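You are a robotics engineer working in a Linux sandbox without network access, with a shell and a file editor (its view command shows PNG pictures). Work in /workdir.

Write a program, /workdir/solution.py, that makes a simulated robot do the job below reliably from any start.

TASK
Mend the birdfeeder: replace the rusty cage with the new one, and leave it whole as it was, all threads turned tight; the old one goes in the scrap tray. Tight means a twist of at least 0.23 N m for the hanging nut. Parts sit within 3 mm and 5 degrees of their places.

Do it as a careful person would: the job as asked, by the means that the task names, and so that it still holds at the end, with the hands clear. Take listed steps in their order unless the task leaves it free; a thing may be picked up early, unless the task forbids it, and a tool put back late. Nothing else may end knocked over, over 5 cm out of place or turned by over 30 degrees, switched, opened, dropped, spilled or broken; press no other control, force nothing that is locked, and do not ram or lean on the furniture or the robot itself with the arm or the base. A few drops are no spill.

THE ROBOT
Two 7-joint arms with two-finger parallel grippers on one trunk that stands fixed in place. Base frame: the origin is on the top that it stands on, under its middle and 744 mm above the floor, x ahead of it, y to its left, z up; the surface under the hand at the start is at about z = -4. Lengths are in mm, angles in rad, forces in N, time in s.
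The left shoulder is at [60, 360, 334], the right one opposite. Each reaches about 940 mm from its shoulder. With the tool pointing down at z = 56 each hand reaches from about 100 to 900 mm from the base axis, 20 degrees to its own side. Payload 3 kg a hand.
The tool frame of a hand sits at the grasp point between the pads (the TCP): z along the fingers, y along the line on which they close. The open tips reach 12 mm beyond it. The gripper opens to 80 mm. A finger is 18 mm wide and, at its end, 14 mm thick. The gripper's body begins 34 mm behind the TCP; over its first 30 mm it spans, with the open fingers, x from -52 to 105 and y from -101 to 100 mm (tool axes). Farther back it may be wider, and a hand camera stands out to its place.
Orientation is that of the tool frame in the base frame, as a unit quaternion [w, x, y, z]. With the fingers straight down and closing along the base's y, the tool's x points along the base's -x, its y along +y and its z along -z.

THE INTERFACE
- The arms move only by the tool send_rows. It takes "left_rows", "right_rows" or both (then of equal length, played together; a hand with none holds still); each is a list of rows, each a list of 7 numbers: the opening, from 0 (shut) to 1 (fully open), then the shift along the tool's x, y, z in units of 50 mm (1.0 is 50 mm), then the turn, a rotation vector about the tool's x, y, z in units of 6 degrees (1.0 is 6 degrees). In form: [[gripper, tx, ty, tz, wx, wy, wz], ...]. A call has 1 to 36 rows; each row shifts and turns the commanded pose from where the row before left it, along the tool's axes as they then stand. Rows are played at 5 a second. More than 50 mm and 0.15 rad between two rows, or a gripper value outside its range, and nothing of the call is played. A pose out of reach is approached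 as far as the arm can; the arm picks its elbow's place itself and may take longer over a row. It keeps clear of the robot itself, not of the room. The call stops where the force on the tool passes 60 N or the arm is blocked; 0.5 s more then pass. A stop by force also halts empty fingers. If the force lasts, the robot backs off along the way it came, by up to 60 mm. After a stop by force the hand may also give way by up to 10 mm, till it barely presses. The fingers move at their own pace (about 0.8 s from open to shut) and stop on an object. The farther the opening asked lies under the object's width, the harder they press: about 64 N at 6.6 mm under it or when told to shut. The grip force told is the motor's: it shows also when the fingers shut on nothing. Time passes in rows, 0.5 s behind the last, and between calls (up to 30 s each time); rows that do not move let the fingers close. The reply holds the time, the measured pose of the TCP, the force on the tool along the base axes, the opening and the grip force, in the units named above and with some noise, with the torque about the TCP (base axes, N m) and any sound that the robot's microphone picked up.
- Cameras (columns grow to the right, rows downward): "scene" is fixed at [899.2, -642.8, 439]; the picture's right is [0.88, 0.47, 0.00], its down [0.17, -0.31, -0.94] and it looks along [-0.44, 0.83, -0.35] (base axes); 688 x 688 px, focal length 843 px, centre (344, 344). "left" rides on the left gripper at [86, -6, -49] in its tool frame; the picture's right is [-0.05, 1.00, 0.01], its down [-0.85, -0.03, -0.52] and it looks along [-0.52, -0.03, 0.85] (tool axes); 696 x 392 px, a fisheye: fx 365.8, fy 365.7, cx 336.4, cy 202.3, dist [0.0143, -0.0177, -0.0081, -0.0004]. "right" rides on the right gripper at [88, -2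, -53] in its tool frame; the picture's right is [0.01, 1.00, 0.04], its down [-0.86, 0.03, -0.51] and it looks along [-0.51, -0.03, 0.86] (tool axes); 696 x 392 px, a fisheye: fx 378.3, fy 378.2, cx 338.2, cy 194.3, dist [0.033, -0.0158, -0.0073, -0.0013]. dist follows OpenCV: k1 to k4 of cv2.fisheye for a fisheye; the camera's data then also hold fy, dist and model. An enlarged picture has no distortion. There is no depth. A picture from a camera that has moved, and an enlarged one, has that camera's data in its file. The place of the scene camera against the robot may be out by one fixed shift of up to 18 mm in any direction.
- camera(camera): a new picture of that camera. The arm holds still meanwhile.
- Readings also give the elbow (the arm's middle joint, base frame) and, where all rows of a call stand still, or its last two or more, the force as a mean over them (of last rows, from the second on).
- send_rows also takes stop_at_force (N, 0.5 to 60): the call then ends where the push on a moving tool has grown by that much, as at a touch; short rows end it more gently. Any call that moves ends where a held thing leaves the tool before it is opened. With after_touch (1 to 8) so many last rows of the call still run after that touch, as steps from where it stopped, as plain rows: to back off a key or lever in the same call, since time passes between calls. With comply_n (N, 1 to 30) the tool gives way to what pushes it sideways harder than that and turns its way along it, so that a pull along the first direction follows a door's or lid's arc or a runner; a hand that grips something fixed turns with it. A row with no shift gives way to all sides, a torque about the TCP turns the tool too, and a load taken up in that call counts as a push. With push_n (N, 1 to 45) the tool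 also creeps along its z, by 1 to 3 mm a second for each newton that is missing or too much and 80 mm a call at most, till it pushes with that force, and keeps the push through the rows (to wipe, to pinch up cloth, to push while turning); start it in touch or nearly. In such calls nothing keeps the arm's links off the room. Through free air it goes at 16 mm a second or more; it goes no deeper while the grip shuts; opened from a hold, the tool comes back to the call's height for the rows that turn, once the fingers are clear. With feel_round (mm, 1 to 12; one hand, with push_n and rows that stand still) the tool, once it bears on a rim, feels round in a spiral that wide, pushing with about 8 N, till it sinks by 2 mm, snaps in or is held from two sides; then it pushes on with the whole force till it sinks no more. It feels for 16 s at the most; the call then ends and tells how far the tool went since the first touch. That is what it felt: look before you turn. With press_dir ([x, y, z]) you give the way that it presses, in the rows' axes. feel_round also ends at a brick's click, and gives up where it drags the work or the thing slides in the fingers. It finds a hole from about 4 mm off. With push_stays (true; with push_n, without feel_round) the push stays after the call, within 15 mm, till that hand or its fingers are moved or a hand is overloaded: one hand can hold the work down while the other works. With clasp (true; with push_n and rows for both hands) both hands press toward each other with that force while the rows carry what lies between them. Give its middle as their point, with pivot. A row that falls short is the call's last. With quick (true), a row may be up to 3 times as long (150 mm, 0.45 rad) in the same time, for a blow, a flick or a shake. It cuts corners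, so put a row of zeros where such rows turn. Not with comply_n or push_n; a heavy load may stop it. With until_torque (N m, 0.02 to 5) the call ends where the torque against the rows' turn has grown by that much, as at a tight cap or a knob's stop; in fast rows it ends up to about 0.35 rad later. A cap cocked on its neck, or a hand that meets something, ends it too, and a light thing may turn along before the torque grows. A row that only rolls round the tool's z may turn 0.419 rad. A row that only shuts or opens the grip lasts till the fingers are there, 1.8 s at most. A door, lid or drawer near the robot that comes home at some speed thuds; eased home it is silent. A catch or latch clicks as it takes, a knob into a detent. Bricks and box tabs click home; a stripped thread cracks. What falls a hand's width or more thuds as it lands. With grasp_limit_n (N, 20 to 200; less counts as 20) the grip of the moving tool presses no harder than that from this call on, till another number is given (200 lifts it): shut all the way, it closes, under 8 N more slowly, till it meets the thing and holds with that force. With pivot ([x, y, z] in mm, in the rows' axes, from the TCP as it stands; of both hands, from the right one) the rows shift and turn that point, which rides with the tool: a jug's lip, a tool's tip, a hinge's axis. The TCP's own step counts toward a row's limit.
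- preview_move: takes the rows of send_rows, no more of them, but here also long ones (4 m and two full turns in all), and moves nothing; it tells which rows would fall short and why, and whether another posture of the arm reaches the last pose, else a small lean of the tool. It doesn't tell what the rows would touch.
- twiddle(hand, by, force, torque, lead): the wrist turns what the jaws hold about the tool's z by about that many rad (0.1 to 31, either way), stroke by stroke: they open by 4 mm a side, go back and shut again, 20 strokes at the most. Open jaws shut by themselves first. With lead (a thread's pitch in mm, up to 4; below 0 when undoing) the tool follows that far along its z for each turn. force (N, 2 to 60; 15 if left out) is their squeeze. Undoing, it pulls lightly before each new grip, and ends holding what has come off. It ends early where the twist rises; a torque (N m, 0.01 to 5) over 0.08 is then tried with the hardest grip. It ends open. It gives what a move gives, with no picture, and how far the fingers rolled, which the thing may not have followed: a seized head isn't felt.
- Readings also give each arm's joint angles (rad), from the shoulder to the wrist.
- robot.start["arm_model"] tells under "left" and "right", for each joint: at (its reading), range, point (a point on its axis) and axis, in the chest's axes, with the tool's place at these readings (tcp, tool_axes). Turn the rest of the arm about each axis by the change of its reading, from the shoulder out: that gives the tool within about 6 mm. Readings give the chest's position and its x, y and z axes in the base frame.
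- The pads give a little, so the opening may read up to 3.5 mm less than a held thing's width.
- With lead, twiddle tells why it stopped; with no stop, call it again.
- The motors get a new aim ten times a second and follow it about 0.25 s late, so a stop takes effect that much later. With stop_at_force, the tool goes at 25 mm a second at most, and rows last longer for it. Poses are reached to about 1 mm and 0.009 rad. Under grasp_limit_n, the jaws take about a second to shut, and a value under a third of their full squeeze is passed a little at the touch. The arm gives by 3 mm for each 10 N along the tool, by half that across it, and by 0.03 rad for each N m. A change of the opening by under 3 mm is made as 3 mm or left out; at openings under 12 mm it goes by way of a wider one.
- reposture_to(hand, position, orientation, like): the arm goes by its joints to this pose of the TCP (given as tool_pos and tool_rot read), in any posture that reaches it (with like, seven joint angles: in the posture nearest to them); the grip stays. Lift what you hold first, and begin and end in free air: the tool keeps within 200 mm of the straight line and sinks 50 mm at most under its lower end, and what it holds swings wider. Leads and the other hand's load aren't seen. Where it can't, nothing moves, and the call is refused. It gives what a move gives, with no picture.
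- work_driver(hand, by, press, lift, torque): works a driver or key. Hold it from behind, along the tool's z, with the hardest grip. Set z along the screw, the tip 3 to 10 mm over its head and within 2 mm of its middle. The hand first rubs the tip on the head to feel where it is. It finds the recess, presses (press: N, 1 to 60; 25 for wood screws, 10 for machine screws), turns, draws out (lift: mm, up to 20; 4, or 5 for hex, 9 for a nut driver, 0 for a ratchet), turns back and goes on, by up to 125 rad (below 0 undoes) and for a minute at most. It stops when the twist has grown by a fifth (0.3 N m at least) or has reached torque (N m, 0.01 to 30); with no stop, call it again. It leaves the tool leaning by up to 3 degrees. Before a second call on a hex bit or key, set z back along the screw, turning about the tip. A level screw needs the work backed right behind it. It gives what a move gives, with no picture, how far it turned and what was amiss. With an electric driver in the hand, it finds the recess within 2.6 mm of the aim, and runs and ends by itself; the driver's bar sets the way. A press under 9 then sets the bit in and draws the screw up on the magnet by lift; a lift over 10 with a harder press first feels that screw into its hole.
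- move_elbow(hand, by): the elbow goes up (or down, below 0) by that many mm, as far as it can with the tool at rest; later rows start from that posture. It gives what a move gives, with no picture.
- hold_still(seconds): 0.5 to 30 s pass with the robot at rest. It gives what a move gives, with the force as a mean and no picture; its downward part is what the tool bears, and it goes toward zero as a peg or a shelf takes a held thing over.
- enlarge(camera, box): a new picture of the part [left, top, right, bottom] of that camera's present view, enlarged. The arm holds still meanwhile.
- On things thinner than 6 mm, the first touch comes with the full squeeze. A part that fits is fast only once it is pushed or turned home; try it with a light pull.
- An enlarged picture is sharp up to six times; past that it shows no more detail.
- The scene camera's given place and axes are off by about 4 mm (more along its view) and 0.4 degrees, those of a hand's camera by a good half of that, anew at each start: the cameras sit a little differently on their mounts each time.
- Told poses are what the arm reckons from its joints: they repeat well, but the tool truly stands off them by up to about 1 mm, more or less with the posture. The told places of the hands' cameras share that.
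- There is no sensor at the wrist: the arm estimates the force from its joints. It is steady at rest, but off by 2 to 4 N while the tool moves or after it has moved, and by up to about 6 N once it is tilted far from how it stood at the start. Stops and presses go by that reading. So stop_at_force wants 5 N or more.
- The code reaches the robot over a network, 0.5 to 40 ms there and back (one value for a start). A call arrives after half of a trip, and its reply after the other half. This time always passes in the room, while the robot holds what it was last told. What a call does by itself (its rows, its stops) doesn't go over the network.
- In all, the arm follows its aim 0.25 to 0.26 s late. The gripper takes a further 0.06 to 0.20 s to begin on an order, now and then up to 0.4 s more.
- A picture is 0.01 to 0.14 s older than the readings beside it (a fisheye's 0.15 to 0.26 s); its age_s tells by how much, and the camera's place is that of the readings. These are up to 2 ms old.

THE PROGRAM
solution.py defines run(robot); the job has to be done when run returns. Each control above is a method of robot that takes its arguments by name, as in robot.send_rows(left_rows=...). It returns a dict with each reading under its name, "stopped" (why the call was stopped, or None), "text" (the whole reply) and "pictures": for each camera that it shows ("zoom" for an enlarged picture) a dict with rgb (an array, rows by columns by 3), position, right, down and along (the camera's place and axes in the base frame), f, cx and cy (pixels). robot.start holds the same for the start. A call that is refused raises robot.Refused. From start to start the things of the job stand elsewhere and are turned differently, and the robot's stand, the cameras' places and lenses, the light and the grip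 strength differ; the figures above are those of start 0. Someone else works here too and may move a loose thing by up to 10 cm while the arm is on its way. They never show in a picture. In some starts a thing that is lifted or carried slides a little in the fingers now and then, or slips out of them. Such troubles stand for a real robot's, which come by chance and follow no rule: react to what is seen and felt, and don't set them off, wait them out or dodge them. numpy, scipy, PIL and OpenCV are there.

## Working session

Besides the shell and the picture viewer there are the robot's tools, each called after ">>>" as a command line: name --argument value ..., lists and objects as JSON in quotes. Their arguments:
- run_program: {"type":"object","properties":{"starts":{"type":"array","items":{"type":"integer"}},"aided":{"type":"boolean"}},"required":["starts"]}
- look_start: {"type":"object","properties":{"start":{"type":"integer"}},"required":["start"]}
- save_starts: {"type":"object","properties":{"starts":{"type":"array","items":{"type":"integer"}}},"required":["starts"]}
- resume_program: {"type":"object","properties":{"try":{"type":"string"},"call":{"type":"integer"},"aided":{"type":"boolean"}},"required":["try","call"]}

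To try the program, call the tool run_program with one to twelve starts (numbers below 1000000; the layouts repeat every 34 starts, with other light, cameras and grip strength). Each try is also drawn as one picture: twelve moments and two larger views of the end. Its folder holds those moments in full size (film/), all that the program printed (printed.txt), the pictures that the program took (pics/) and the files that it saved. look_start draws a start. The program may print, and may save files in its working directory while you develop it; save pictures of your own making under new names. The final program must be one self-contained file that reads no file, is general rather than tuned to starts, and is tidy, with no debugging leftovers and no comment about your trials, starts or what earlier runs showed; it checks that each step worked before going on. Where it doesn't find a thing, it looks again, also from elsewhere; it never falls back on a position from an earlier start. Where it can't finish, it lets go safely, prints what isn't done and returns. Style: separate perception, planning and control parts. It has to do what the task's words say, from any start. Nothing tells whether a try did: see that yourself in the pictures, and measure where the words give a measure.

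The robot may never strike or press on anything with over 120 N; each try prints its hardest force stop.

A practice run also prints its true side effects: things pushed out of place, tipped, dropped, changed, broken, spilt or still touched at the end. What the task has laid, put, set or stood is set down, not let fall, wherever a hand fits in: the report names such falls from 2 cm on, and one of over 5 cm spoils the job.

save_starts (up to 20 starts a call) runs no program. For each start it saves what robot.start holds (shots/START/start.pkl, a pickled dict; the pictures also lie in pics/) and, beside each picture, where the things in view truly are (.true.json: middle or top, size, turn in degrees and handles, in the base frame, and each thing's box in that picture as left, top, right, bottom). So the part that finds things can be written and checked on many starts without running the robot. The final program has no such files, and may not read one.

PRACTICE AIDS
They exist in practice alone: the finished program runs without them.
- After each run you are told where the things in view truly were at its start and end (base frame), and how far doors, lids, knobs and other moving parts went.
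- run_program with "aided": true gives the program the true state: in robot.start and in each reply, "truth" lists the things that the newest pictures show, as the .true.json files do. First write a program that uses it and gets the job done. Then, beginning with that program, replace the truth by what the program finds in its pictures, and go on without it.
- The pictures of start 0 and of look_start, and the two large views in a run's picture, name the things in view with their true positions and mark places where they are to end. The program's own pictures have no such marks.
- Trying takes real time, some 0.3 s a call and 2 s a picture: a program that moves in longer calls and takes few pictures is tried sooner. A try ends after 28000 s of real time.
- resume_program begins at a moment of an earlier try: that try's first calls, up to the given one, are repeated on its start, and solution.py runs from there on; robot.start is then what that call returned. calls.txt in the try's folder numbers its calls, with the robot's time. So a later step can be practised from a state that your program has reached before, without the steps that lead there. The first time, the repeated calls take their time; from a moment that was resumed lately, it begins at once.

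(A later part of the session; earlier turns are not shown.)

View /workdir/dev/m0.png

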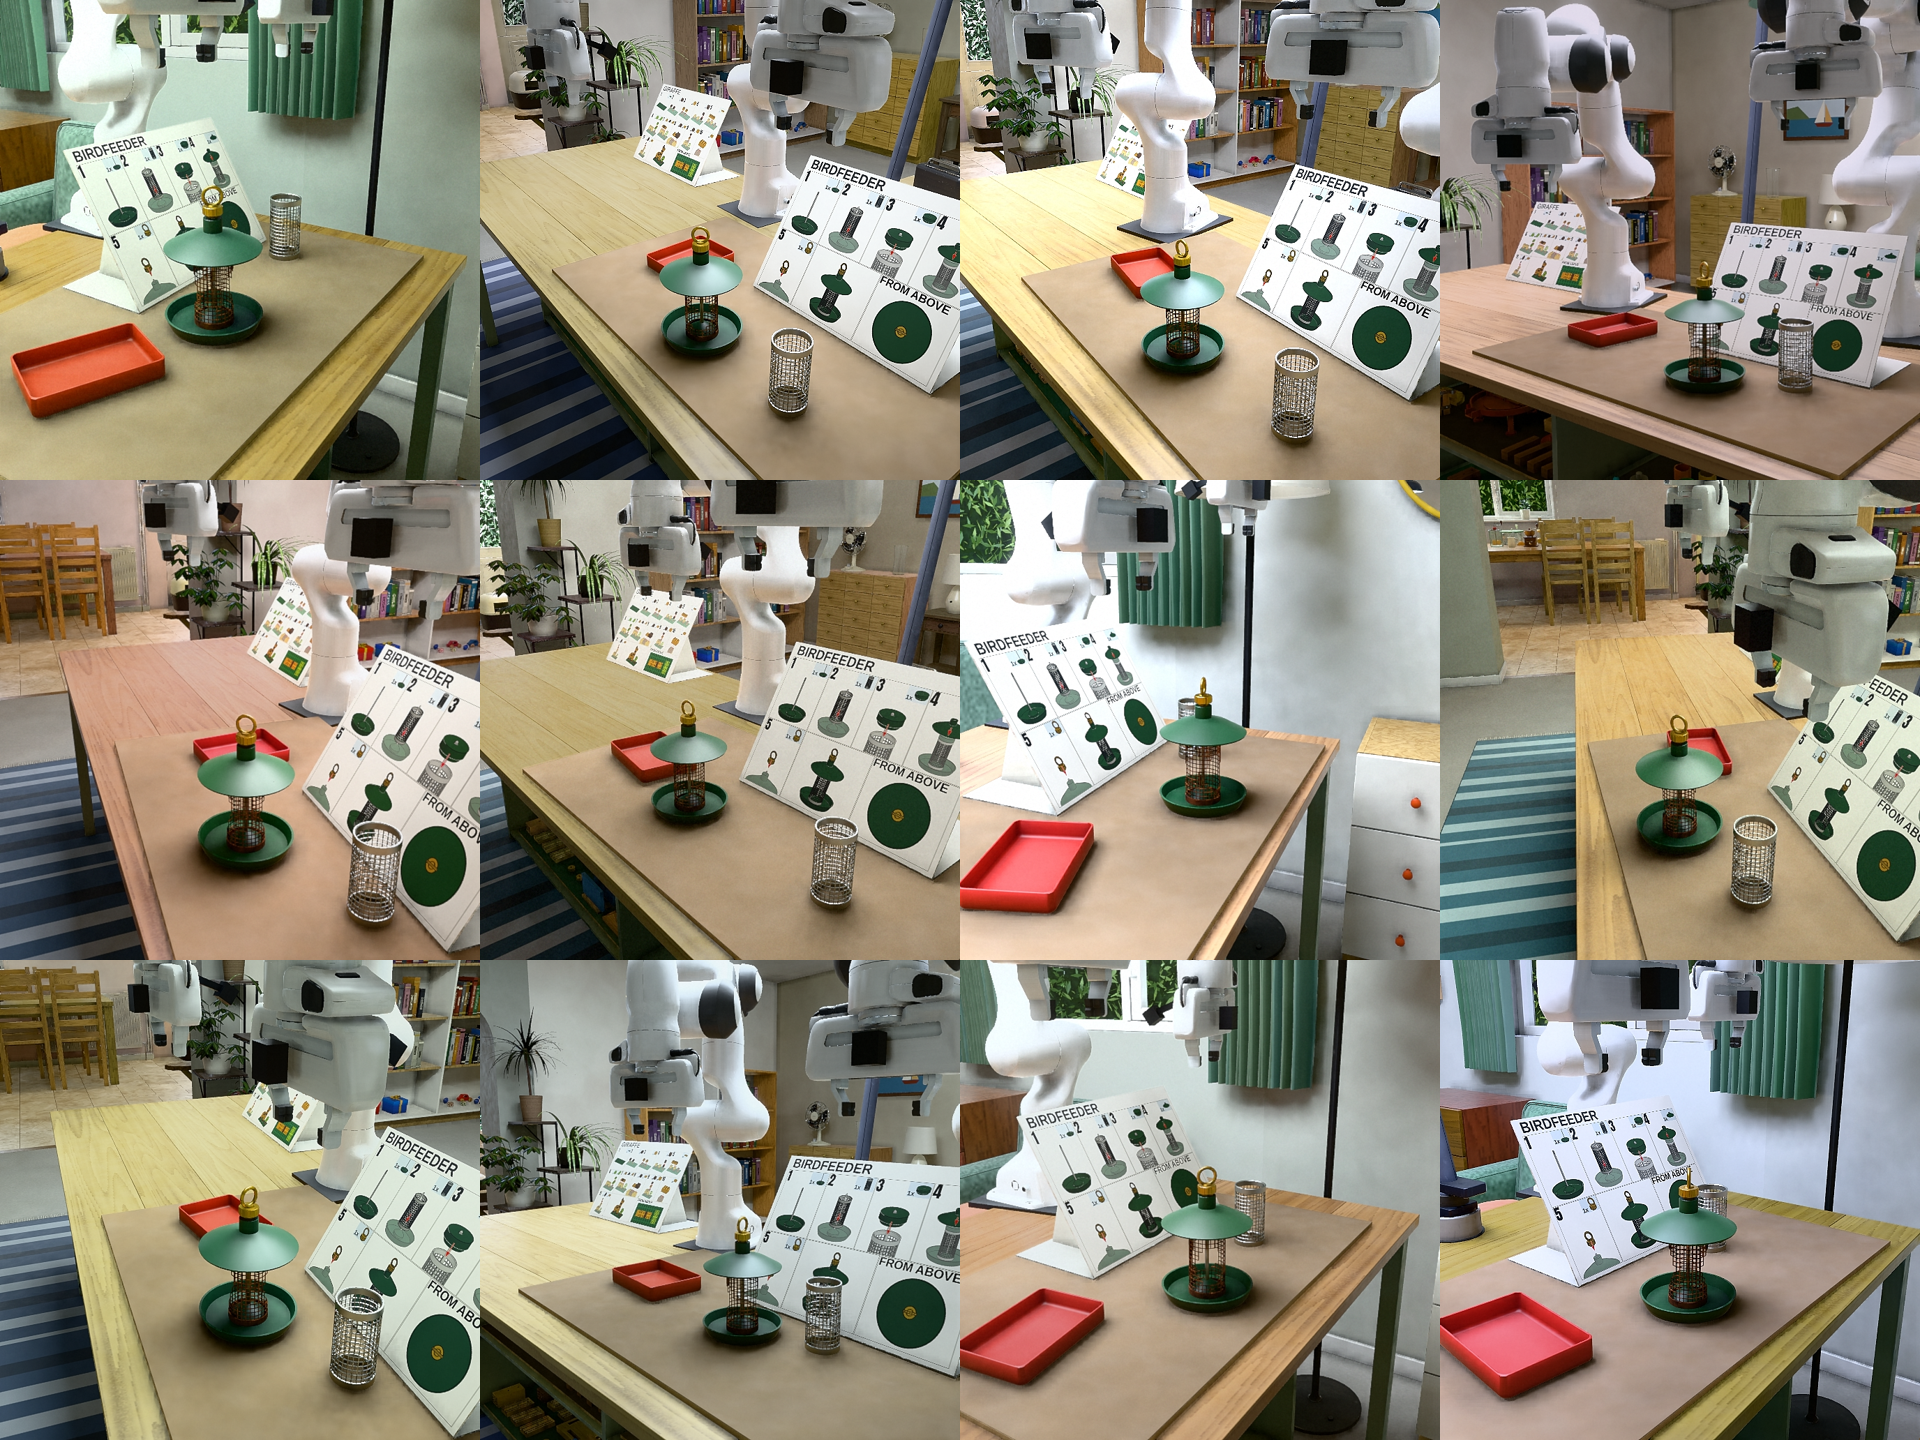

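```bash
cd /workdir; python3 -c "
import json,pickle
names={}
for i in range(20):
    seen={}
    for c in ['scene','left','right']:
        for t in json.load(open(f'shots/{i}/pics/000_{c}.true.json'))['things']:
            seen[t['name']]=t
    for n,t in seen.items(): names.setdefault(n,[]).append((i,t))
for n,l in names.items():
    print(n)
    for i,t in l: print('  ',i,t.get('centre',t.get('top')),t['size'],t['yaw'],t.get('tilt'),t.get('foot_top_z'))
for i in range(20):
    s=pickle.load(open(f'shots/{i}/start.pkl','rb'))
    p=s['pictures']['scene']
    print(i,s['left_tool_pos'],s['right_tool_pos'],p['position'],p['f'],p['rgb'].shape,s['pictures']['left']['rgb'].shape,s['pictures']['left']['f'],s['pictures']['left'].get('model'), s['chest position'])
"
```

```text
feeder base
   0 [483.0, 41.0, 95.0] [149.0, 149.0, 182.0] 104.0 0 [4.0, 187.0]
   1 [540.0, 56.0, 95.0] [144.0, 144.0, 175.0] 136.0 0 [8.0, 183.0]
   2 [492.0, 91.0, 81.0] [133.0, 133.0, 162.0] 81.0 0 [0.0, 162.0]
   3 [532.0, 112.0, 86.0] [144.0, 144.0, 176.0] 42.0 0 [-1.0, 174.0]
   4 [572.0, 47.0, 89.0] [142.0, 142.0, 173.0] 62.0 0 [2.0, 175.0]
   5 [542.0, -40.0, 85.0] [132.0, 132.0, 161.0] 104.0 0 [5.0, 165.0]
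   6 [560.0, 81.0, 89.0] [141.0, 141.0, 172.0] 80.0 0 [3.0, 175.0]
   7 [577.0, 114.0, 90.0] [146.0, 146.0, 178.0] 50.0 0 [1.0, 179.0]
   8 [504.0, 52.0, 90.0] [149.0, 149.0, 182.0] 71.0 0 [-1.0, 181.0]
   9 [496.0, 66.0, 83.0] [128.0, 128.0, 156.0] 58.0 0 [5.0, 161.0]
   10 [555.0, 18.0, 88.0] [140.0, 140.0, 171.0] 30.0 0 [3.0, 173.0]
   11 [552.0, -35.0, 94.0] [142.0, 142.0, 173.0] 121.0 0 [8.0, 180.0]
   12 [549.0, 148.0, 88.0] [131.0, 131.0, 160.0] 109.0 0 [8.0, 168.0]
   13 [542.0, 26.0, 87.0] [140.0, 140.0, 171.0] 57.0 0 [2.0, 173.0]
   14 [482.0, 106.0, 80.0] [128.0, 128.0, 156.0] 55.0 0 [2.0, 158.0]
   15 [547.0, -9.0, 84.0] [128.0, 128.0, 156.0] 55.0 0 [6.0, 162.0]
   16 [484.0, 36.0, 85.0] [133.0, 133.0, 162.0] 39.0 0 [4.0, 167.0]
   17 [507.0, 88.0, 84.0] [132.0, 132.0, 161.0] 86.0 0 [4.0, 164.0]
   18 [559.0, 84.0, 89.0] [141.0, 141.0, 173.0] 64.0 0 [3.0, 175.0]
   19 [561.0, 53.0, 85.0] [138.0, 138.0, 168.0] 103.0 0 [1.0, 169.0]
new cage
   0 [463.0, 349.0, 64.0] [61.0, 59.0, 119.0] -165.0 0 [4.0, 123.0]
   1 [531.0, 272.0, 65.0] [58.0, 57.0, 114.0] -44.0 0 [8.0, 122.0]
   2 [534.0, 319.0, 53.0] [54.0, 52.0, 106.0] 136.0 0 [0.0, 106.0]
   3 [501.0, 266.0, 56.0] [58.0, 57.0, 115.0] 165.0 0 [-1.0, 113.0]
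   4 [519.0, 251.0, 59.0] [58.0, 56.0, 113.0] 67.0 0 [2.0, 115.0]
   5 [544.0, 269.0, 57.0] [53.0, 52.0, 105.0] -6.0 0 [5.0, 110.0]
   6 [446.0, 273.0, 59.0] [57.0, 56.0, 113.0] -143.0 0 [3.0, 115.0]
   7 [530.0, 295.0, 59.0] [59.0, 58.0, 117.0] 41.0 0 [1.0, 117.0]
   8 [429.0, 222.0, 59.0] [60.0, 59.0, 119.0] 64.0 0 [-1.0, 118.0]
   9 [465.0, 195.0, 56.0] [52.0, 51.0, 102.0] 108.0 0 [5.0, 107.0]
   10 [559.0, 243.0, 58.0] [57.0, 55.0, 112.0] 15.0 0 [3.0, 114.0]
   11 [475.0, 178.0, 64.0] [58.0, 56.0, 113.0] -18.0 0 [8.0, 120.0]
   12 [583.0, 275.0, 61.0] [53.0, 52.0, 104.0] 177.0 0 [8.0, 113.0]
   13 [466.0, 313.0, 58.0] [57.0, 55.0, 111.0] -156.0 0 [2.0, 114.0]
   14 [514.0, 299.0, 53.0] [52.0, 50.0, 102.0] -3.0 0 [2.0, 104.0]
   15 [638.0, 289.0, 57.0] [52.0, 51.0, 102.0] -66.0 0 [6.0, 108.0]
   16 [613.0, 270.0, 57.0] [54.0, 53.0, 106.0] -162.0 0 [4.0, 110.0]
   17 [486.0, 249.0, 56.0] [53.0, 52.0, 105.0] 175.0 0 [4.0, 108.0]
   18 [559.0, 288.0, 59.0] [57.0, 56.0, 113.0] 114.0 0 [3.0, 116.0]
   19 [479.0, 205.0, 56.0] [56.0, 55.0, 110.0] -119.0 0 [1.0, 111.0]
green hood
   0 [483.0, 41.0, 153.0] [145.0, 145.0, 48.0] 104.0 0 [129.0, 176.0]
   1 [540.0, 56.0, 150.0] [139.0, 139.0, 46.0] 136.0 0 [127.0, 173.0]
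   2 [492.0, 91.0, 131.0] [129.0, 129.0, 42.0] 81.0 0 [110.0, 153.0]
   3 [532.0, 112.0, 141.0] [140.0, 140.0, 46.0] 42.0 0 [119.0, 164.0]
   4 [572.0, 47.0, 143.0] [138.0, 138.0, 45.0] 62.0 0 [120.0, 166.0]
   5 [542.0, -40.0, 135.0] [128.0, 128.0, 42.0] 104.0 0 [114.0, 156.0]
   6 [560.0, 81.0, 143.0] [137.0, 137.0, 45.0] 80.0 0 [121.0, 166.0]
   7 [577.0, 114.0, 146.0] [142.0, 142.0, 47.0] 50.0 0 [122.0, 169.0]
   8 [504.0, 52.0, 147.0] [145.0, 145.0, 48.0] 72.0 0 [124.0, 171.0]
   9 [496.0, 66.0, 132.0] [124.0, 124.0, 41.0] 58.0 0 [111.0, 152.0]
   10 [555.0, 18.0, 141.0] [136.0, 136.0, 45.0] 30.0 0 [119.0, 164.0]
   11 [552.0, -35.0, 148.0] [138.0, 138.0, 45.0] 121.0 0 [126.0, 171.0]
   12 [549.0, 148.0, 138.0] [127.0, 127.0, 42.0] 109.0 0 [117.0, 159.0]
   13 [542.0, 26.0, 141.0] [136.0, 136.0, 45.0] 57.0 0 [119.0, 163.0]
   14 [482.0, 106.0, 129.0] [124.0, 124.0, 41.0] 55.0 0 [108.0, 149.0]
   15 [547.0, -9.0, 133.0] [124.0, 124.0, 41.0] 55.0 0 [113.0, 154.0]
   16 [484.0, 36.0, 136.0] [129.0, 129.0, 42.0] 39.0 0 [115.0, 158.0]
   17 [507.0, 88.0, 134.0] [128.0, 128.0, 42.0] 86.0 0 [113.0, 155.0]
   18 [559.0, 83.0, 143.0] [137.0, 137.0, 45.0] 64.0 0 [121.0, 166.0]
   19 [561.0, 53.0, 138.0] [134.0, 134.0, 44.0] 103.0 0 [116.0, 160.0]
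hanging nut
   0 [483.0, 41.0, 201.0] [34.0, 28.0, 47.0] -143.0 0 [178.0, 225.0]
   1 [540.0, 56.0, 196.0] [33.0, 27.0, 46.0] 136.0 0 [173.0, 219.0]
   2 [492.0, 91.0, 174.0] [30.0, 25.0, 42.0] 81.0 0 [153.0, 195.0]
   3 [532.0, 112.0, 189.0] [33.0, 27.0, 46.0] -128.0 0 [166.0, 212.0]
   4 [572.0, 47.0, 189.0] [32.0, 27.0, 45.0] 128.0 0 [167.0, 212.0]
   5 [542.0, -40.0, 178.0] [30.0, 25.0, 42.0] -78.0 0 [158.0, 199.0]
   6 [560.0, 81.0, 188.0] [32.0, 27.0, 45.0] -75.0 0 [166.0, 211.0]
   7 [577.0, 114.0, 194.0] [33.0, 28.0, 46.0] -50.0 0 [171.0, 217.0]
   8 [504.0, 52.0, 196.0] [34.0, 28.0, 47.0] 18.0 0 [172.0, 219.0]
   9 [496.0, 66.0, 173.0] [29.0, 24.0, 41.0] 4.0 0 [153.0, 193.0]
   10 [555.0, 18.0, 186.0] [32.0, 26.0, 44.0] 30.0 0 [164.0, 208.0]
   11 [552.0, -35.0, 193.0] [32.0, 27.0, 45.0] 121.0 0 [171.0, 216.0]
   12 [549.0, 148.0, 181.0] [30.0, 25.0, 42.0] -137.0 0 [160.0, 202.0]
   13 [542.0, 26.0, 185.0] [32.0, 26.0, 44.0] 57.0 0 [163.0, 207.0]
   14 [482.0, 106.0, 169.0] [29.0, 24.0, 40.0] 55.0 0 [149.0, 190.0]
   15 [547.0, -9.0, 175.0] [29.0, 24.0, 41.0] -38.0 0 [154.0, 195.0]
   16 [484.0, 36.0, 179.0] [30.0, 25.0, 42.0] 113.0 0 [158.0, 200.0]
   17 [507.0, 88.0, 176.0] [30.0, 25.0, 42.0] -131.0 0 [155.0, 197.0]
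   18 [559.0, 84.0, 189.0] [32.0, 27.0, 45.0] 74.0 0 [167.0, 212.0]
   19 [561.0, 53.0, 183.0] [32.0, 26.0, 44.0] -81.0 0 [161.0, 205.0]
rusty cage
   0 [483.0, 41.0, 69.0] [61.0, 59.0, 119.0] 104.0 0 [10.0, 129.0]
   1 [540.0, 56.0, 70.0] [58.0, 57.0, 114.0] 136.0 0 [13.0, 127.0]
   2 [492.0, 91.0, 58.0] [54.0, 52.0, 106.0] 81.0 0 [5.0, 110.0]
   3 [532.0, 112.0, 61.0] [58.0, 57.0, 115.0] 42.0 0 [4.0, 119.0]
   4 [572.0, 47.0, 64.0] [58.0, 56.0, 113.0] 62.0 0 [7.0, 120.0]
   5 [542.0, -40.0, 62.0] [53.0, 52.0, 105.0] 104.0 0 [9.0, 114.0]
   6 [560.0, 81.0, 64.0] [57.0, 56.0, 113.0] 80.0 0 [8.0, 121.0]
   7 [577.0, 114.0, 64.0] [59.0, 58.0, 117.0] 50.0 0 [6.0, 122.0]
   8 [504.0, 52.0, 64.0] [60.0, 59.0, 119.0] 72.0 0 [5.0, 124.0]
   9 [496.0, 66.0, 60.0] [52.0, 51.0, 102.0] 58.0 0 [9.0, 111.0]
   10 [555.0, 18.0, 63.0] [57.0, 55.0, 112.0] 30.0 0 [8.0, 119.0]
   11 [552.0, -35.0, 69.0] [58.0, 56.0, 113.0] 121.0 0 [13.0, 126.0]
   12 [549.0, 148.0, 65.0] [53.0, 52.0, 104.0] 109.0 0 [13.0, 117.0]
   13 [542.0, 26.0, 63.0] [57.0, 55.0, 111.0] 57.0 0 [7.0, 119.0]
   14 [482.0, 106.0, 58.0] [52.0, 50.0, 102.0] 55.0 0 [7.0, 108.0]
   15 [547.0, -9.0, 62.0] [52.0, 51.0, 102.0] 55.0 0 [11.0, 113.0]
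   16 [484.0, 36.0, 62.0] [54.0, 53.0, 106.0] 39.0 0 [9.0, 115.0]
   17 [507.0, 88.0, 61.0] [53.0, 52.0, 105.0] 86.0 0 [8.0, 113.0]
   18 [559.0, 84.0, 64.0] [57.0, 56.0, 113.0] 64.0 0 [8.0, 121.0]
   19 [561.0, 53.0, 61.0] [56.0, 55.0, 110.0] 103.0 0 [6.0, 116.0]
feeder scrap
   0 [411.0, -158.0, 8.0] [165.0, 111.0] -120.0 None None
   1 [418.0, -176.0, 12.0] [153.0, 117.0] 6.0 None None
   2 [327.0, -153.0, 4.0] [170.0, 112.0] -113.0 None None
   3 [343.0, -182.0, 3.0] [160.0, 113.0] 157.0 None None
   4 [417.0, -217.0, 6.0] [156.0, 118.0] 173.0 None None
   5 [488.0, -239.0, 9.0] [164.0, 115.0] -99.0 None None
   6 [459.0, -208.0, 7.0] [170.0, 109.0] -70.0 None None
   7 [452.0, -130.0, 4.0] [175.0, 110.0] 79.0 None None
   8 [426.0, -235.0, 4.0] [169.0, 121.0] -83.0 None None
   9 [434.0, -211.0, 9.0] [159.0, 113.0] -101.0 None None
   10 [382.0, -187.0, 6.0] [173.0, 108.0] -95.0 None None
   11 [429.0, -264.0, 12.0] [173.0, 120.0] -15.0 None None
   12 [382.0, -147.0, 12.0] [158.0, 112.0] -101.0 None None
   13 [427.0, -234.0, 6.0] [159.0, 109.0] -94.0 None None
   14 [394.0, -162.0, 6.0] [170.0, 115.0] 169.0 None None
   15 [451.0, -211.0, 11.0] [175.0, 110.0] -99.0 None None
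   16 [384.0, -127.0, 8.0] [156.0, 112.0] -98.0 None None
   17 [448.0, -155.0, 8.0] [168.0, 111.0] 105.0 None None
   18 [396.0, -156.0, 7.0] [165.0, 118.0] -27.0 None None
   19 [510.0, -270.0, 5.0] [167.0, 123.0] -80.0 None None
bird feeder leaflet
   0 [294.0, 213.0, 128.0] [391.0, 179.0, 247.0] 85.0 0 [4.0, 251.0]
   1 [263.0, 176.0, 135.0] [403.0, 185.0, 255.0] 93.0 0 [8.0, 262.0]
   2 [247.0, 248.0, 123.0] [388.0, 178.0, 245.0] 75.0 0 [0.0, 245.0]
   3 [323.0, 221.0, 122.0] [392.0, 180.0, 248.0] 73.0 0 [-1.0, 246.0]
   4 [358.0, 175.0, 130.0] [403.0, 185.0, 255.0] 76.0 0 [2.0, 257.0]
   6 [279.0, 132.0, 133.0] [413.0, 189.0, 261.0] 93.0 0 [3.0, 264.0]
   7 [294.0, 244.0, 126.0] [397.0, 182.0, 251.0] 87.0 0 [1.0, 251.0]
   8 [281.0, 170.0, 124.0] [394.0, 181.0, 249.0] 86.0 0 [-1.0, 248.0]
   9 [316.0, 181.0, 136.0] [417.0, 191.0, 263.0] 82.0 0 [5.0, 268.0]
   10 [321.0, 217.0, 130.0] [402.0, 185.0, 254.0] 78.0 0 [3.0, 257.0]
   11 [319.0, 124.0, 131.0] [391.0, 180.0, 247.0] 83.0 0 [8.0, 255.0]
   12 [289.0, 249.0, 141.0] [420.0, 192.0, 265.0] 80.0 0 [8.0, 273.0]
   13 [272.0, 160.0, 125.0] [390.0, 179.0, 246.0] 91.0 0 [2.0, 249.0]
   14 [305.0, 222.0, 131.0] [408.0, 187.0, 258.0] 75.0 0 [2.0, 260.0]
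   15 [350.0, 202.0, 129.0] [388.0, 178.0, 245.0] 80.0 0 [6.0, 252.0]
   16 [327.0, 282.0, 127.0] [388.0, 178.0, 245.0] 73.0 0 [4.0, 250.0]
   17 [261.0, 237.0, 133.0] [411.0, 188.0, 259.0] 93.0 0 [4.0, 263.0]
   18 [304.0, 215.0, 131.0] [407.0, 187.0, 257.0] 80.0 0 [3.0, 260.0]
scrap tray
   0 [411.0, -158.0, 19.0] [171.0, 117.0, 30.0] -120.0 0 [4.0, 34.0]
   1 [418.0, -176.0, 22.0] [158.0, 123.0, 29.0] 6.0 0 [8.0, 37.0]
   2 [327.0, -153.0, 15.0] [176.0, 118.0, 29.0] -113.0 0 [0.0, 29.0]
   4 [417.0, -217.0, 17.0] [162.0, 124.0, 29.0] 173.0 0 [2.0, 31.0]
   5 [488.0, -239.0, 19.0] [170.0, 121.0, 30.0] -99.0 0 [5.0, 34.0]
   6 [459.0, -208.0, 17.0] [177.0, 115.0, 28.0] -70.0 0 [3.0, 31.0]
   7 [452.0, -130.0, 15.0] [182.0, 116.0, 29.0] 79.0 0 [1.0, 29.0]
   8 [426.0, -235.0, 15.0] [175.0, 128.0, 31.0] -83.0 0 [-1.0, 30.0]
   9 [434.0, -211.0, 20.0] [165.0, 119.0, 30.0] -101.0 0 [5.0, 35.0]
   10 [382.0, -187.0, 16.0] [179.0, 114.0, 28.0] -95.0 0 [3.0, 30.0]
   11 [429.0, -264.0, 24.0] [179.0, 126.0, 32.0] -15.0 0 [8.0, 40.0]
   12 [382.0, -147.0, 23.0] [164.0, 118.0, 29.0] -101.0 0 [8.0, 38.0]
   13 [427.0, -234.0, 18.0] [165.0, 114.0, 31.0] -94.0 0 [2.0, 33.0]
   14 [394.0, -162.0, 17.0] [176.0, 121.0, 29.0] 169.0 0 [2.0, 31.0]
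   15 [451.0, -211.0, 22.0] [182.0, 116.0, 32.0] -99.0 0 [6.0, 38.0]
   17 [448.0, -155.0, 19.0] [174.0, 117.0, 31.0] 105.0 0 [4.0, 34.0]
   18 [396.0, -156.0, 18.0] [172.0, 124.0, 31.0] -27.0 0 [3.0, 34.0]
   19 [510.0, -270.0, 15.0] [173.0, 129.0, 29.0] -80.0 0 [1.0, 30.0]
cork project board
   0 [428.0, 85.0, 0.0] [841.0, 488.0, 9.0] 85.0 0 [-4.0, 4.0]
   1 [414.0, 69.0, 3.0] [834.0, 489.0, 9.0] 93.0 0 [-1.0, 8.0]
   2 [363.0, 100.0, -4.0] [824.0, 504.0, 9.0] 75.0 0 [-9.0, 0.0]
   4 [469.0, 29.0, -2.0] [835.0, 482.0, 9.0] 76.0 0 [-6.0, 2.0]
   5 [466.0, 27.0, 0.0] [811.0, 484.0, 8.0] 90.0 0 [-4.0, 5.0]
   6 [437.0, 27.0, -1.0] [829.0, 511.0, 8.0] 93.0 0 [-6.0, 3.0]
   8 [421.0, 43.0, -5.0] [856.0, 496.0, 8.0] 86.0 0 [-9.0, -1.0]
   9 [443.0, 45.0, 0.0] [856.0, 484.0, 9.0] 82.0 0 [-4.0, 5.0]
   10 [439.0, 74.0, -2.0] [827.0, 490.0, 9.0] 78.0 0 [-6.0, 3.0]
   11 [450.0, -12.0, 3.0] [862.0, 495.0, 9.0] 83.0 0 [-1.0, 8.0]
   16 [442.0, 131.0, 0.0] [810.0, 518.0, 9.0] 73.0 0 [-5.0, 4.0]
   17 [416.0, 126.0, -1.0] [855.0, 504.0, 9.0] 93.0 0 [-5.0, 4.0]
   18 [424.0, 77.0, -2.0] [827.0, 480.0, 9.0] 80.0 0 [-6.0, 3.0]
   19 [464.0, -16.0, -4.0] [850.0, 507.0, 9.0] 95.0 0 [-8.0, 1.0]
0 [522.5, 233.4, 403.1] [559.7, -140.8, 412.7] [ 899.2 -642.8  439. ] 843.2 (688, 688, 3) (392, 696, 3) 365.8 fisheye [0.0, -0.0, 334.1]
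1 [492.3, 232.7, 406.0] [631.9, -251.3, 391.6] [940.6 688.8 548.6] 745.1 (688, 688, 3) (392, 696, 3) 338.9 fisheye [0.1, -0.0, 333.9]
2 [436.5, 297.0, 391.5] [510.6, -137.4, 397.5] [1052.4  591.3  470.8] 775.3 (688, 688, 3) (392, 696, 3) 342.2 fisheye [-0.2, 0.1, 334.0]
3 [536.4, 296.1, 443.3] [666.2, -153.9, 345.2] [1557.2  524.1  385.5] 945.1 (688, 688, 3) (392, 696, 3) 383.4 fisheye [0.0, -0.0, 333.9]
4 [501.2, 226.5, 381.6] [530.5, -222.9, 396.3] [955.9 644.4 470.2] 795.2 (688, 688, 3) (392, 696, 3) 352.8 fisheye [0.1, 0.1, 333.9]
5 [612.8, 225.0, 427.9] [484.3, -195.7, 351.3] [1046.7  628.3  466.9] 776.1 (688, 688, 3) (392, 696, 3) 381.0 fisheye [-0.0, -0.1, 334.0]
6 [524.1, 299.2, 434.5] [545.6, -109.4, 359.6] [ 936.6 -717.1  390.5] 833.4 (688, 688, 3) (392, 696, 3) 351.1 fisheye [0.0, 0.1, 333.9]
7 [566.1, 409.1, 358.3] [479.7, -71.9, 434.7] [803.4 822.3 519.6] 744.5 (688, 688, 3) (392, 696, 3) 358.2 fisheye [-0.1, -0.1, 334.1]
8 [520.3, 221.3, 357.8] [554.3, -128.5, 388.7] [804.5 716.3 518.1] 809.4 (688, 688, 3) (392, 696, 3) 351.6 fisheye [0.2, 0.0, 333.7]
9 [508.5, 291.9, 358.5] [510.9, -112.9, 326.6] [1119.8  571.9  339.2] 756.8 (688, 688, 3) (392, 696, 3) 360.4 fisheye [0.1, -0.0, 333.9]
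10 [484.5, 207.9, 341.2] [513.6, -251.6, 431.9] [ 845.7 -779.6  439.7] 876.4 (688, 688, 3) (392, 696, 3) 367.9 fisheye [0.1, 0.0, 334.1]
11 [475.2, 209.3, 370.8] [594.2, -234.8, 377.4] [ 968.8 -736.6  420.6] 873.3 (688, 688, 3) (392, 696, 3) 345.4 fisheye [0.1, 0.2, 334.1]
12 [571.6, 360.5, 417.9] [483.2, -41.7, 428.8] [1012.7  723.1  450.8] 786.7 (688, 688, 3) (392, 696, 3) 351.1 fisheye [0.0, 0.0, 334.1]
13 [566.8, 221.6, 389.9] [509.4, -196.8, 416.9] [900.7 711.  542.8] 764.4 (688, 688, 3) (392, 696, 3) 353.5 fisheye [0.1, 0.0, 334.1]
14 [519.9, 372.0, 385.6] [655.3, -194.4, 366.9] [1230.9  419.6  377.2] 698.7 (688, 688, 3) (392, 696, 3) 360.0 fisheye [-0.0, -0.1, 333.9]
15 [525.3, 282.1, 427.3] [666.8, -205.7, 350.8] [ 896.4 -746.9  471.1] 792.5 (688, 688, 3) (392, 696, 3) 377.4 fisheye [0.1, -0.0, 333.9]
16 [520.2, 340.4, 338.0] [650.3, -183.1, 397.1] [1218.3  568.3  349.8] 782.3 (688, 688, 3) (392, 696, 3) 373.0 fisheye [-0.0, -0.0, 334.0]
17 [600.3, 296.9, 350.2] [573.6, -203.9, 409.0] [1141.7 1025.7  619.5] 945.1 (688, 688, 3) (392, 696, 3) 340.9 fisheye [0.2, -0.1, 334.0]
18 [560.5, 279.3, 403.6] [594.8, -145.9, 341.5] [ 761.  -746.7  340.2] 866.2 (688, 688, 3) (392, 696, 3) 362.9 fisheye [-0.0, 0.1, 334.2]
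19 [651.0, 245.5, 401.5] [559.5, -174.0, 403.5] [1204.2  941.8  467.4] 945.1 (688, 688, 3) (392, 696, 3) 355.6 fisheye [-0.0, -0.0, 334.0]
```

```bash
cd /workdir; python3 -c "
from PIL import Image
a=Image.open('shots/9/pics/000_scene.png').crop((300,270,688,600)).resize((1164,990),Image.LANCZOS);a.save('dev/a.png')"
```

```text
(no output)
```

View /workdir/dev/a.png

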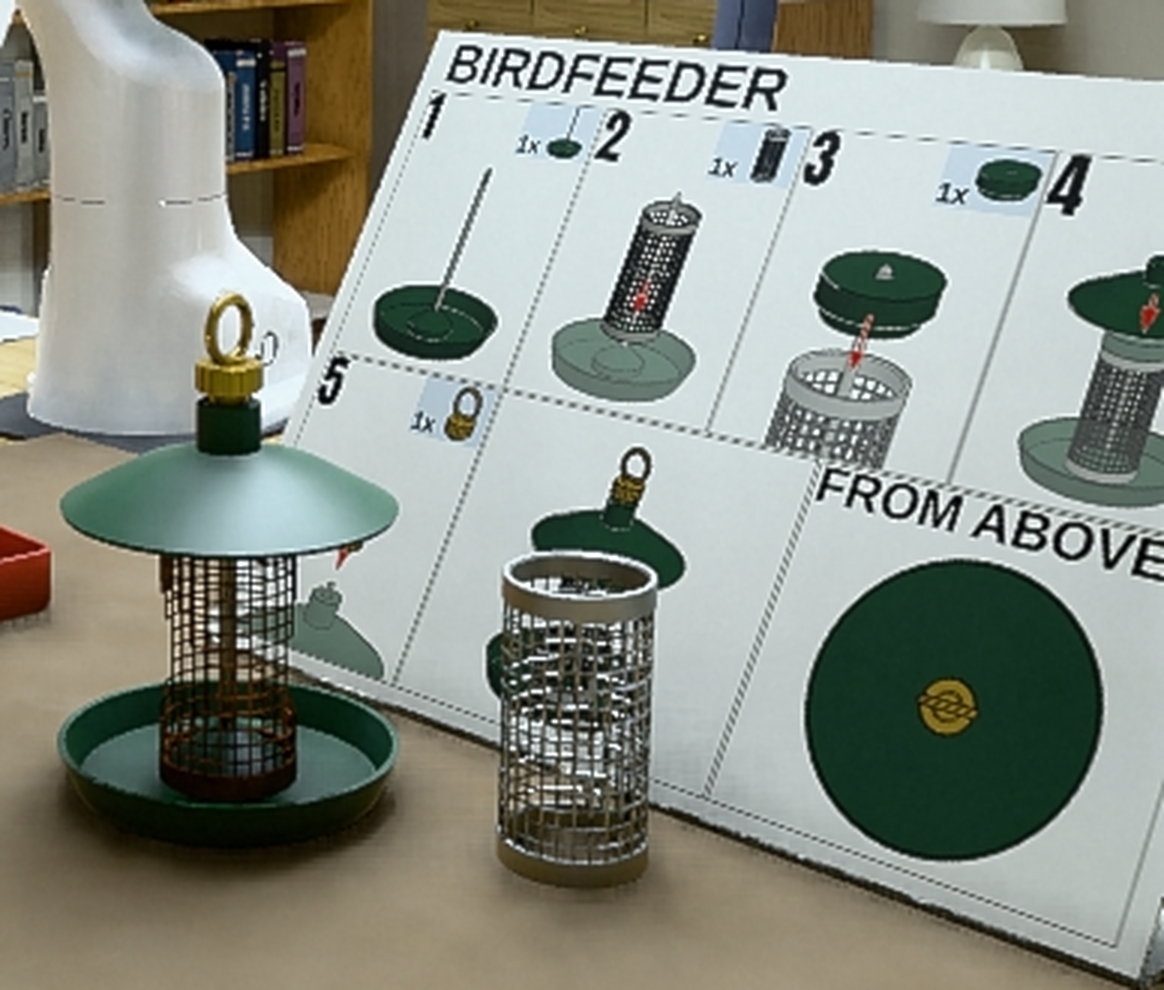

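```bash
cd /workdir; cat > dev/lib0.py <<'EOF'
import pickle
import numpy as np, cv2
from scipy.spatial.transform import Rotation as Rot
np.set_printoptions(precision=2, suppress=True, linewidth=160)
UP = np.array([0, 0, 1.0])

def frame(az, tilt=0.0):
    d = np.array([np.cos(az), np.sin(az), 0])
    z = np.sin(tilt) * d - np.cos(tilt) * UP
    x = np.cos(tilt) * d + np.sin(tilt) * UP
    return np.column_stack([x, np.cross(z, x), z])

def quat(R):
    x, y, z, w = Rot.from_matrix(R).as_quat()
    return [float(w), float(x), float(y), float(z)]

class Rig:
    def __init__(self, robot):
        self.robot = robot
        self.last = robot.start
        self.n = 0
    def call(self, name, **kw):
        r = getattr(self.robot, name)(**kw)
        if 'left_tool_pos' in r or 'right_tool_pos' in r:
            self.last = {**self.last, **r}
        return r
    def truth(self, r=None):
        r = r or self.call('camera', camera='scene')
        t = r['truth']
        if isinstance(t, dict): t = t['things']
        return {x['name']: x for x in t}

class Arm:
    def __init__(self, rig, side):
        self.rig, self.side = rig, side
        self.grip = 1.0 if rig.last[side + '_grip_force'] < 3 else 0.0
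    def get(self, k): return np.array(self.rig.last[f'{self.side}_{k}'], float)
    @property
    def p(self): return self.get('tool_pos')
    @property
    def R(self):
        w, x, y, z = self.get('tool_rot')
        return Rot.from_quat([x, y, z, w]).as_matrix()
    def show(self, tag=''):
        R = self.R
        az = np.degrees(np.arctan2(R[0, 1], -R[1, 1]))
        print(f"{tag:14s} t={self.rig.last['time']:.1f} p={self.p} az={az:.1f} z={R[:,2]*57.3} F={self.get('wrist_force')} T={self.get('wrist_torque')} w={self.get('grip_width')} gf={self.get('grip_force')} stop={self.rig.last['stopped']}")
    def rows_to(self, p, R=None, step=45.0, turn=0.14):
        p0, R0 = self.p, self.R
        R = R0 if R is None else R
        rv = Rot.from_matrix(R0.T @ R).as_rotvec()
        d = np.array(p, float) - p0
        n = int(max(1, np.ceil(np.linalg.norm(d) / step), np.ceil(np.linalg.norm(rv) / turn)))
        rows = []
        for i in range(n):
            Ri = R0 @ Rot.from_rotvec(rv * i / n).as_matrix()
            rows.append([self.grip, *(Ri.T @ d / n / 50), *(np.degrees(rv / n) / 6)])
        return rows
    def send(self, rows, **kw):
        for i in range(0, len(rows), 36):
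            r = self.rig.call('send_rows', **{self.side + '_rows': [[float(v) for v in x] for x in rows[i:i + 36]]}, **kw)
            if r['stopped']: break
        return r
    def go(self, p, R=None, step=45.0, turn=0.14, **kw):
        return self.send(self.rows_to(p, R, step, turn), **kw)
    def jaws(self, g, **kw):
        self.grip = g
        return self.send([[g, 0, 0, 0, 0, 0, 0]] * 2, **kw)
    def roll(self, a, rate=0.3, **kw):
        n = int(np.ceil(abs(a) / rate))
        return self.send([[self.grip, 0, 0, 0, 0, 0, np.degrees(a / n) / 6]] * n, **kw)

def project(pic, P):
    P = np.atleast_2d(P) - pic['position']
    x, y, z = P @ pic['right'], P @ pic['down'], P @ pic['along']
    if pic.get('model') == 'fisheye':
        r = np.hypot(x, y); th = np.arctan2(r, z); k = pic['dist']
        td = th * (1 + k[0]*th**2 + k[1]*th**4 + k[2]*th**6 + k[3]*th**8)
        s = td / np.maximum(r, 1e-9)
    else:
        s = 1 / z
    return np.column_stack([pic['cx'] + pic['f'] * x * s, pic['cy'] + pic.get('fy', pic['f']) * y * s])

def zoom_at(rig, cam, P, half):
    pic = rig.call('camera', camera=cam)['pictures'][cam] if cam != 'scene' else rig.scene
    u, v = project(pic, P)[0]
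    h = half * pic['f'] / np.linalg.norm(np.array(P) - pic['position'])
    H, W = pic['rgb'].shape[:2]
    return rig.call('enlarge', camera=cam, box=[int(max(0,u-h)), int(max(0,v-h)), int(min(W,u+h)), int(min(H,v+h))])
EOF
cat > dev/e1.py <<'EOF'

def run(robot):
    import time
    rig = Rig(robot); L, Rr = Arm(rig, 'left'), Arm(rig, 'right')
    rig.scene = robot.start['pictures']['scene']
    T = rig.truth(robot.start)
    print(T.keys())
    c = np.array(T['hanging nut']['centre'])
    t0=time.time()
    r = zoom_at(rig, 'scene', c, 60)
    print(time.time()-t0, r['text'], r.keys(), {k: (v if k != 'rgb' else v.shape) for k, v in r['pictures']['zoom'].items()})
    t0=time.time()
    r = Rr.go([c[0], c[1]-50, 330], frame(np.radians(220))); Rr.show('above')
    print(time.time()-t0, r['text'], r.keys(), r['pictures'].keys())
    r = Rr.go([c[0], c[1], 300], frame(np.radians(260))); Rr.show('above')
    r = zoom_at(rig, 'right', c, 40)
    print(r['text'], {k: (v if k != 'rgb' else v.shape) for k, v in r['pictures']['zoom'].items()})
    n = np.array(T['new cage']['centre'])
    L.go([n[0], n[1], 330], frame(np.radians(90))); L.show()
    L.go([n[0], n[1]+30, 200], frame(np.radians(90))); L.show()
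    r = zoom_at(rig, 'left', n, 70)
    zoom_at(rig, 'scene', L.p+[0,0,50], 130)
    zoom_at(rig, 'scene', Rr.p+[0,0,50], 130)
    zoom_at(rig, 'scene', n, 80)
    zoom_at(rig, 'scene', [c[0],c[1],60], 85)
    r = Rr.go([c[0], c[1], 260], frame(np.radians(211))); Rr.show('above')
    zoom_at(rig, 'scene', Rr.p+[0,0,70], 130)
    for i in range(3):
        r = Rr.go([c[0], c[1], 260], frame(np.radians(211))); Rr.show('again')
EOF
cat dev/lib0.py dev/e1.py > solution.py
```

```text
(no output)
```

>>> run_program --starts '[0]' --aided true

```text
start 0: the program ran to its end; ended at 12 s after 18 calls; force stops 0; side effects: none; picture: runs/002_start0/film.png
truly, at the start (base frame, mm): feeder base middle [483.0, 41.0, 95.0], turned 104.0 degrees; new cage middle [463.0, 349.0, 64.0], turned -165.0 degrees; green hood middle [483.0, 41.0, 153.0], turned 104.0 degrees; hanging nut middle [483.0, 41.0, 201.0], turned -143.0 degrees; rusty cage middle [483.0, 41.0, 69.0], turned 104.0 degrees; feeder scrap top [411.0, -158.0, 8.0], turned -120.0 degrees; bird feeder leaflet middle [294.0, 213.0, 128.0], turned 85.0 degrees; scrap tray middle [411.0, -158.0, 19.0], turned -120.0 degrees; cork project board middle [428.0, 85.0, 0.0], turned 85.0 degrees
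truly, at the end (base frame, mm): feeder base middle [483.0, 41.0, 95.0], turned 104.0 degrees; new cage middle [463.0, 349.0, 64.0], turned -165.0 degrees; green hood middle [483.0, 41.0, 153.0], turned 104.0 degrees; hanging nut middle [483.0, 41.0, 201.0], turned -143.0 degrees; rusty cage middle [483.0, 41.0, 69.0], turned 104.0 degrees; feeder scrap top [411.0, -158.0, 8.0], turned -120.0 degrees; bird feeder leaflet middle [294.0, 213.0, 128.0], turned 85.0 degrees; cork project board middle [428.0, 85.0, 0.0], turned 85.0 degrees; scrap tray middle [411.0, -158.0, 19.0], turned -120.0 degrees
1.8
left_tool_pos: [522.4, 233.5, 403.1]
left_tool_rot: [0.0, 0.0, 1.0, 0.0]
left_wrist_force: [0.0, 0.1, 0.2]
left_wrist_torque: [0.02, 0.04, 0.04]
left_grip_width: 80.0
left_grip_force: 0.0
left_joint angles: [0.164, -0.251, 0.093, 2.161, 0.024, 1.23, 0.246]
left_elbow: [60.0, 352.0, 660.9]
right_tool_pos: [482.9, -8.9, 329.5]
right_tool_rot: [0.001, -0.344, 0.939, 0.0]
right_wrist_force: [0.2, -0.7, 1.6]
right_wrist_torque: [0.08, 0.03, -0.02]
right_grip_width: 80.0
right_grip_force: 0.1
right_joint angles: [0.473, 0.009, 0.22, 2.066, -0.003, 1.066, -0.007]
right_elbow: [126.0, -306.0, 649.2]
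right joints allow a turn about the tool's z of: [1.92, -3.491]
chest position: [0.0, -0.0, 334.1]
chest axes: [[1.0, 0.0001, 0.0], [-0.0001, 1.0, 0.0], [0.0, 0.0, 1.0]] dict_keys(['stopped', 'text', 'time', 'left_tool_pos', 'left_tool_rot', 'left_wrist_force', 'left_wrist_torque', 'left_grip_width', 'left_grip_force', 'left_joint angles', 'left_elbow', 'right_tool_pos', 'right_tool_rot', 'right_wrist_force', 'right_wrist_torque', 'right_grip_width', 'right_grip_force', 'right_joint angles', 'right_elbow', "right joints allow a turn about the tool's z of", 'chest position', 'chest axes', 'truth', 'pictures']) dict_keys([])
above          t=3.3 p=[483.1  41.9 300. ] az=-99.7 z=[ -0.42  -0.21 -57.3 ] F=[0.1 0.1 1.6] T=[0.06 0.03 0.01] w=80.0 gf=0.1 stop=None
3.88 times; it has an f, cx and cy of its own {'position': array([471.1, -45.4, 352.8]), 'right': array([-0.99,  0.16, -0.04]), 'down': array([0.12, 0.85, 0.51]), 'along': array([ 0.11,  0.5 , -0.86]), 'f': 1468.3, 'cx': 280.0, 'cy': 369.8, 'age_s': 0.176, 'rgb': (696, 696, 3)}
               t=6.3 p=[462.4 349.6 330.2] az=89.8 z=[  0.16  -0.   -57.3 ] F=[-0.9 -1.8  2. ] T=[ 0.16 -0.03  0.02] w=80.0 gf=0.1 stop=None
               t=7.4 p=[462.3 379.4 199.1] az=90.2 z=[  0.    0.  -57.3] F=[-2.7 -0.2  2.4] T=[-0.03 -0.46  0.11] w=80.0 gf=0.0 stop=None
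above          t=9.5 p=[482.8  40.8 260.4] az=-149.1 z=[  0.08   0.14 -57.3 ] F=[-0.2  0.7  2.1] T=[ 0.   -0.06  0.14] w=80.0 gf=0.0 stop=None
again          t=10.3 p=[482.9  40.8 260.5] az=-149.0 z=[  0.08   0.14 -57.3 ] F=[-0.1  0.8  2.2] T=[ 0.   -0.05  0.12] w=80.0 gf=0.0 stop=None
again          t=11.0 p=[482.9  40.8 259.6] az=-149.0 z=[  0.2  -0.3 -57.3] F=[-1.3 -0.6  1.4] T=[ 0.09 -0.14  0.12] w=80.0 gf=0.0 stop=None
again          t=11.7 p=[482.9  40.8 259.6] az=-149.0 z=[  0.08   0.14 -57.3 ] F=[-0.2  0.4  0.9] T=[ 0.04 -0.03  0.07] w=80.0 gf=0.0 stop=None
```

```bash
cd /workdir; ls runs/002_start0 runs/002_start0/pics; head -c 1200 runs/002_start0/printed.txt; cat runs/002_start0/calls.txt | cut -c1-200
cat > dev/mont.py <<'EOF'
import sys
from PIL import Image, ImageDraw
# usage: mont.py out cols size files...
out, cols, size, files = sys.argv[1], int(sys.argv[2]), int(sys.argv[3]), sys.argv[4:]
ims=[]
for f in files:
    im=Image.open(f).convert('RGB'); s=size/max(im.size); im=im.resize((int(im.width*s),int(im.height*s)),Image.LANCZOS)
    ImageDraw.Draw(im).text((3,3),'/'.join(f.split('/')[-3::2]),fill=(255,0,255)); ims.append(im)
h=max(i.height for i in ims); rows=(len(ims)+cols-1)//cols
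W=Image.new('RGB',(cols*size,rows*h))
for i,im in enumerate(ims): W.paste(im,((i%cols)*size,(i//cols)*h))
W.save(out)
EOF
python3 dev/mont.py dev/a.png 4 490 runs/002_start0/pics/*zoom.png
```

```text
runs/002_start0:
calls.txt
film
film.png
pics
printed.txt
solution.py

runs/002_start0/pics:
000_left.json
000_left.png
000_right.json
000_right.png
000_scene.json
000_scene.png
001_zoom.json
001_zoom.png
004_right.json
004_right.png
005_zoom.json
005_zoom.png
009_left.json
009_left.png
010_zoom.json
010_zoom.png
011_zoom.json
011_zoom.png
012_zoom.json
012_zoom.png
013_zoom.json
013_zoom.png
014_zoom.json
014_zoom.png
016_zoom.json
016_zoom.png
dict_keys(['feeder base', 'new cage', 'green hood', 'hanging nut', 'rusty cage', 'feeder scrap', 'bird feeder leaflet', 'scrap tray', 'cork project board'])
0.8388152122497559 5.69 times; it has an f, cx and cy of its own dict_keys(['stopped', 'text', '5.69 times; it has an f, cx and cy of its own', 'truth', 'pictures']) {'position': array([ 899.2, -642.8,  439. ]), 'right': array([0.88, 0.47, 0.  ]), 'down': array([ 0.17, -0.31, -0.94]), 'along': array([-0.44,  0.83, -0.35]), 'f': 4794.4, 'cx': 614.1, 'cy': 682.3, 'age_s': 0.051, 'rgb': (688, 688, 3)}
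above          t=1.8 p=[482.9  -8.9 329.5] az=-139.8 z=[  0.11   0.04 -57.3 ] F=[ 0.2 -0.7  1.6] T=[ 0.08  0.03 -0.02] w=80.0 gf=0.1 stop=None
1.0028343200683594 time: 1.8
left_tool_pos: [522.4, 233.5, 403.1]
left_tool_rot: [0.0, 0.0, 1.0, 0.0]
left_wrist_force: [0.0, 0.1, 0.2]
left_wrist_torque: [0.02, 0.04, 0.04]
left_grip_width: 80.0
left_grip_force: 0.0
left_joint angles: [0.164, -0.251, 0.093, 2.161, 0.024, 1.23, 0.246]
left_elbow: [60.0, 352.0, 660.9]
right_tool_pos: [482.9, -8.9, 329.5]
right_tool_rot: [0.001, -0.344, 0.939, 0.0]
right_wrist_force: [0.2, -0.7, 1.6]
right_wrist_torque: [0.08, 0.03, -0.02]
right_grip_width: 80.01 0.1 s enlarge
2 1.8 s send_rows
3 3.3 s send_rows
4 3.3 s camera
5 3.3 s enlarge
6 6.3 s send_rows
7 7.4 s send_rows
8 7.4 s camera
9 7.4 s enlarge
10 7.5 s enlarge
11 7.5 s enlarge
12 7.5 s enlarge
13 7.6 s enlarge
14 9.5 s send_rows
15 9.5 s enlarge
16 10.3 s send_rows
17 11.0 s send_rows
18 11.7 s send_rows
```

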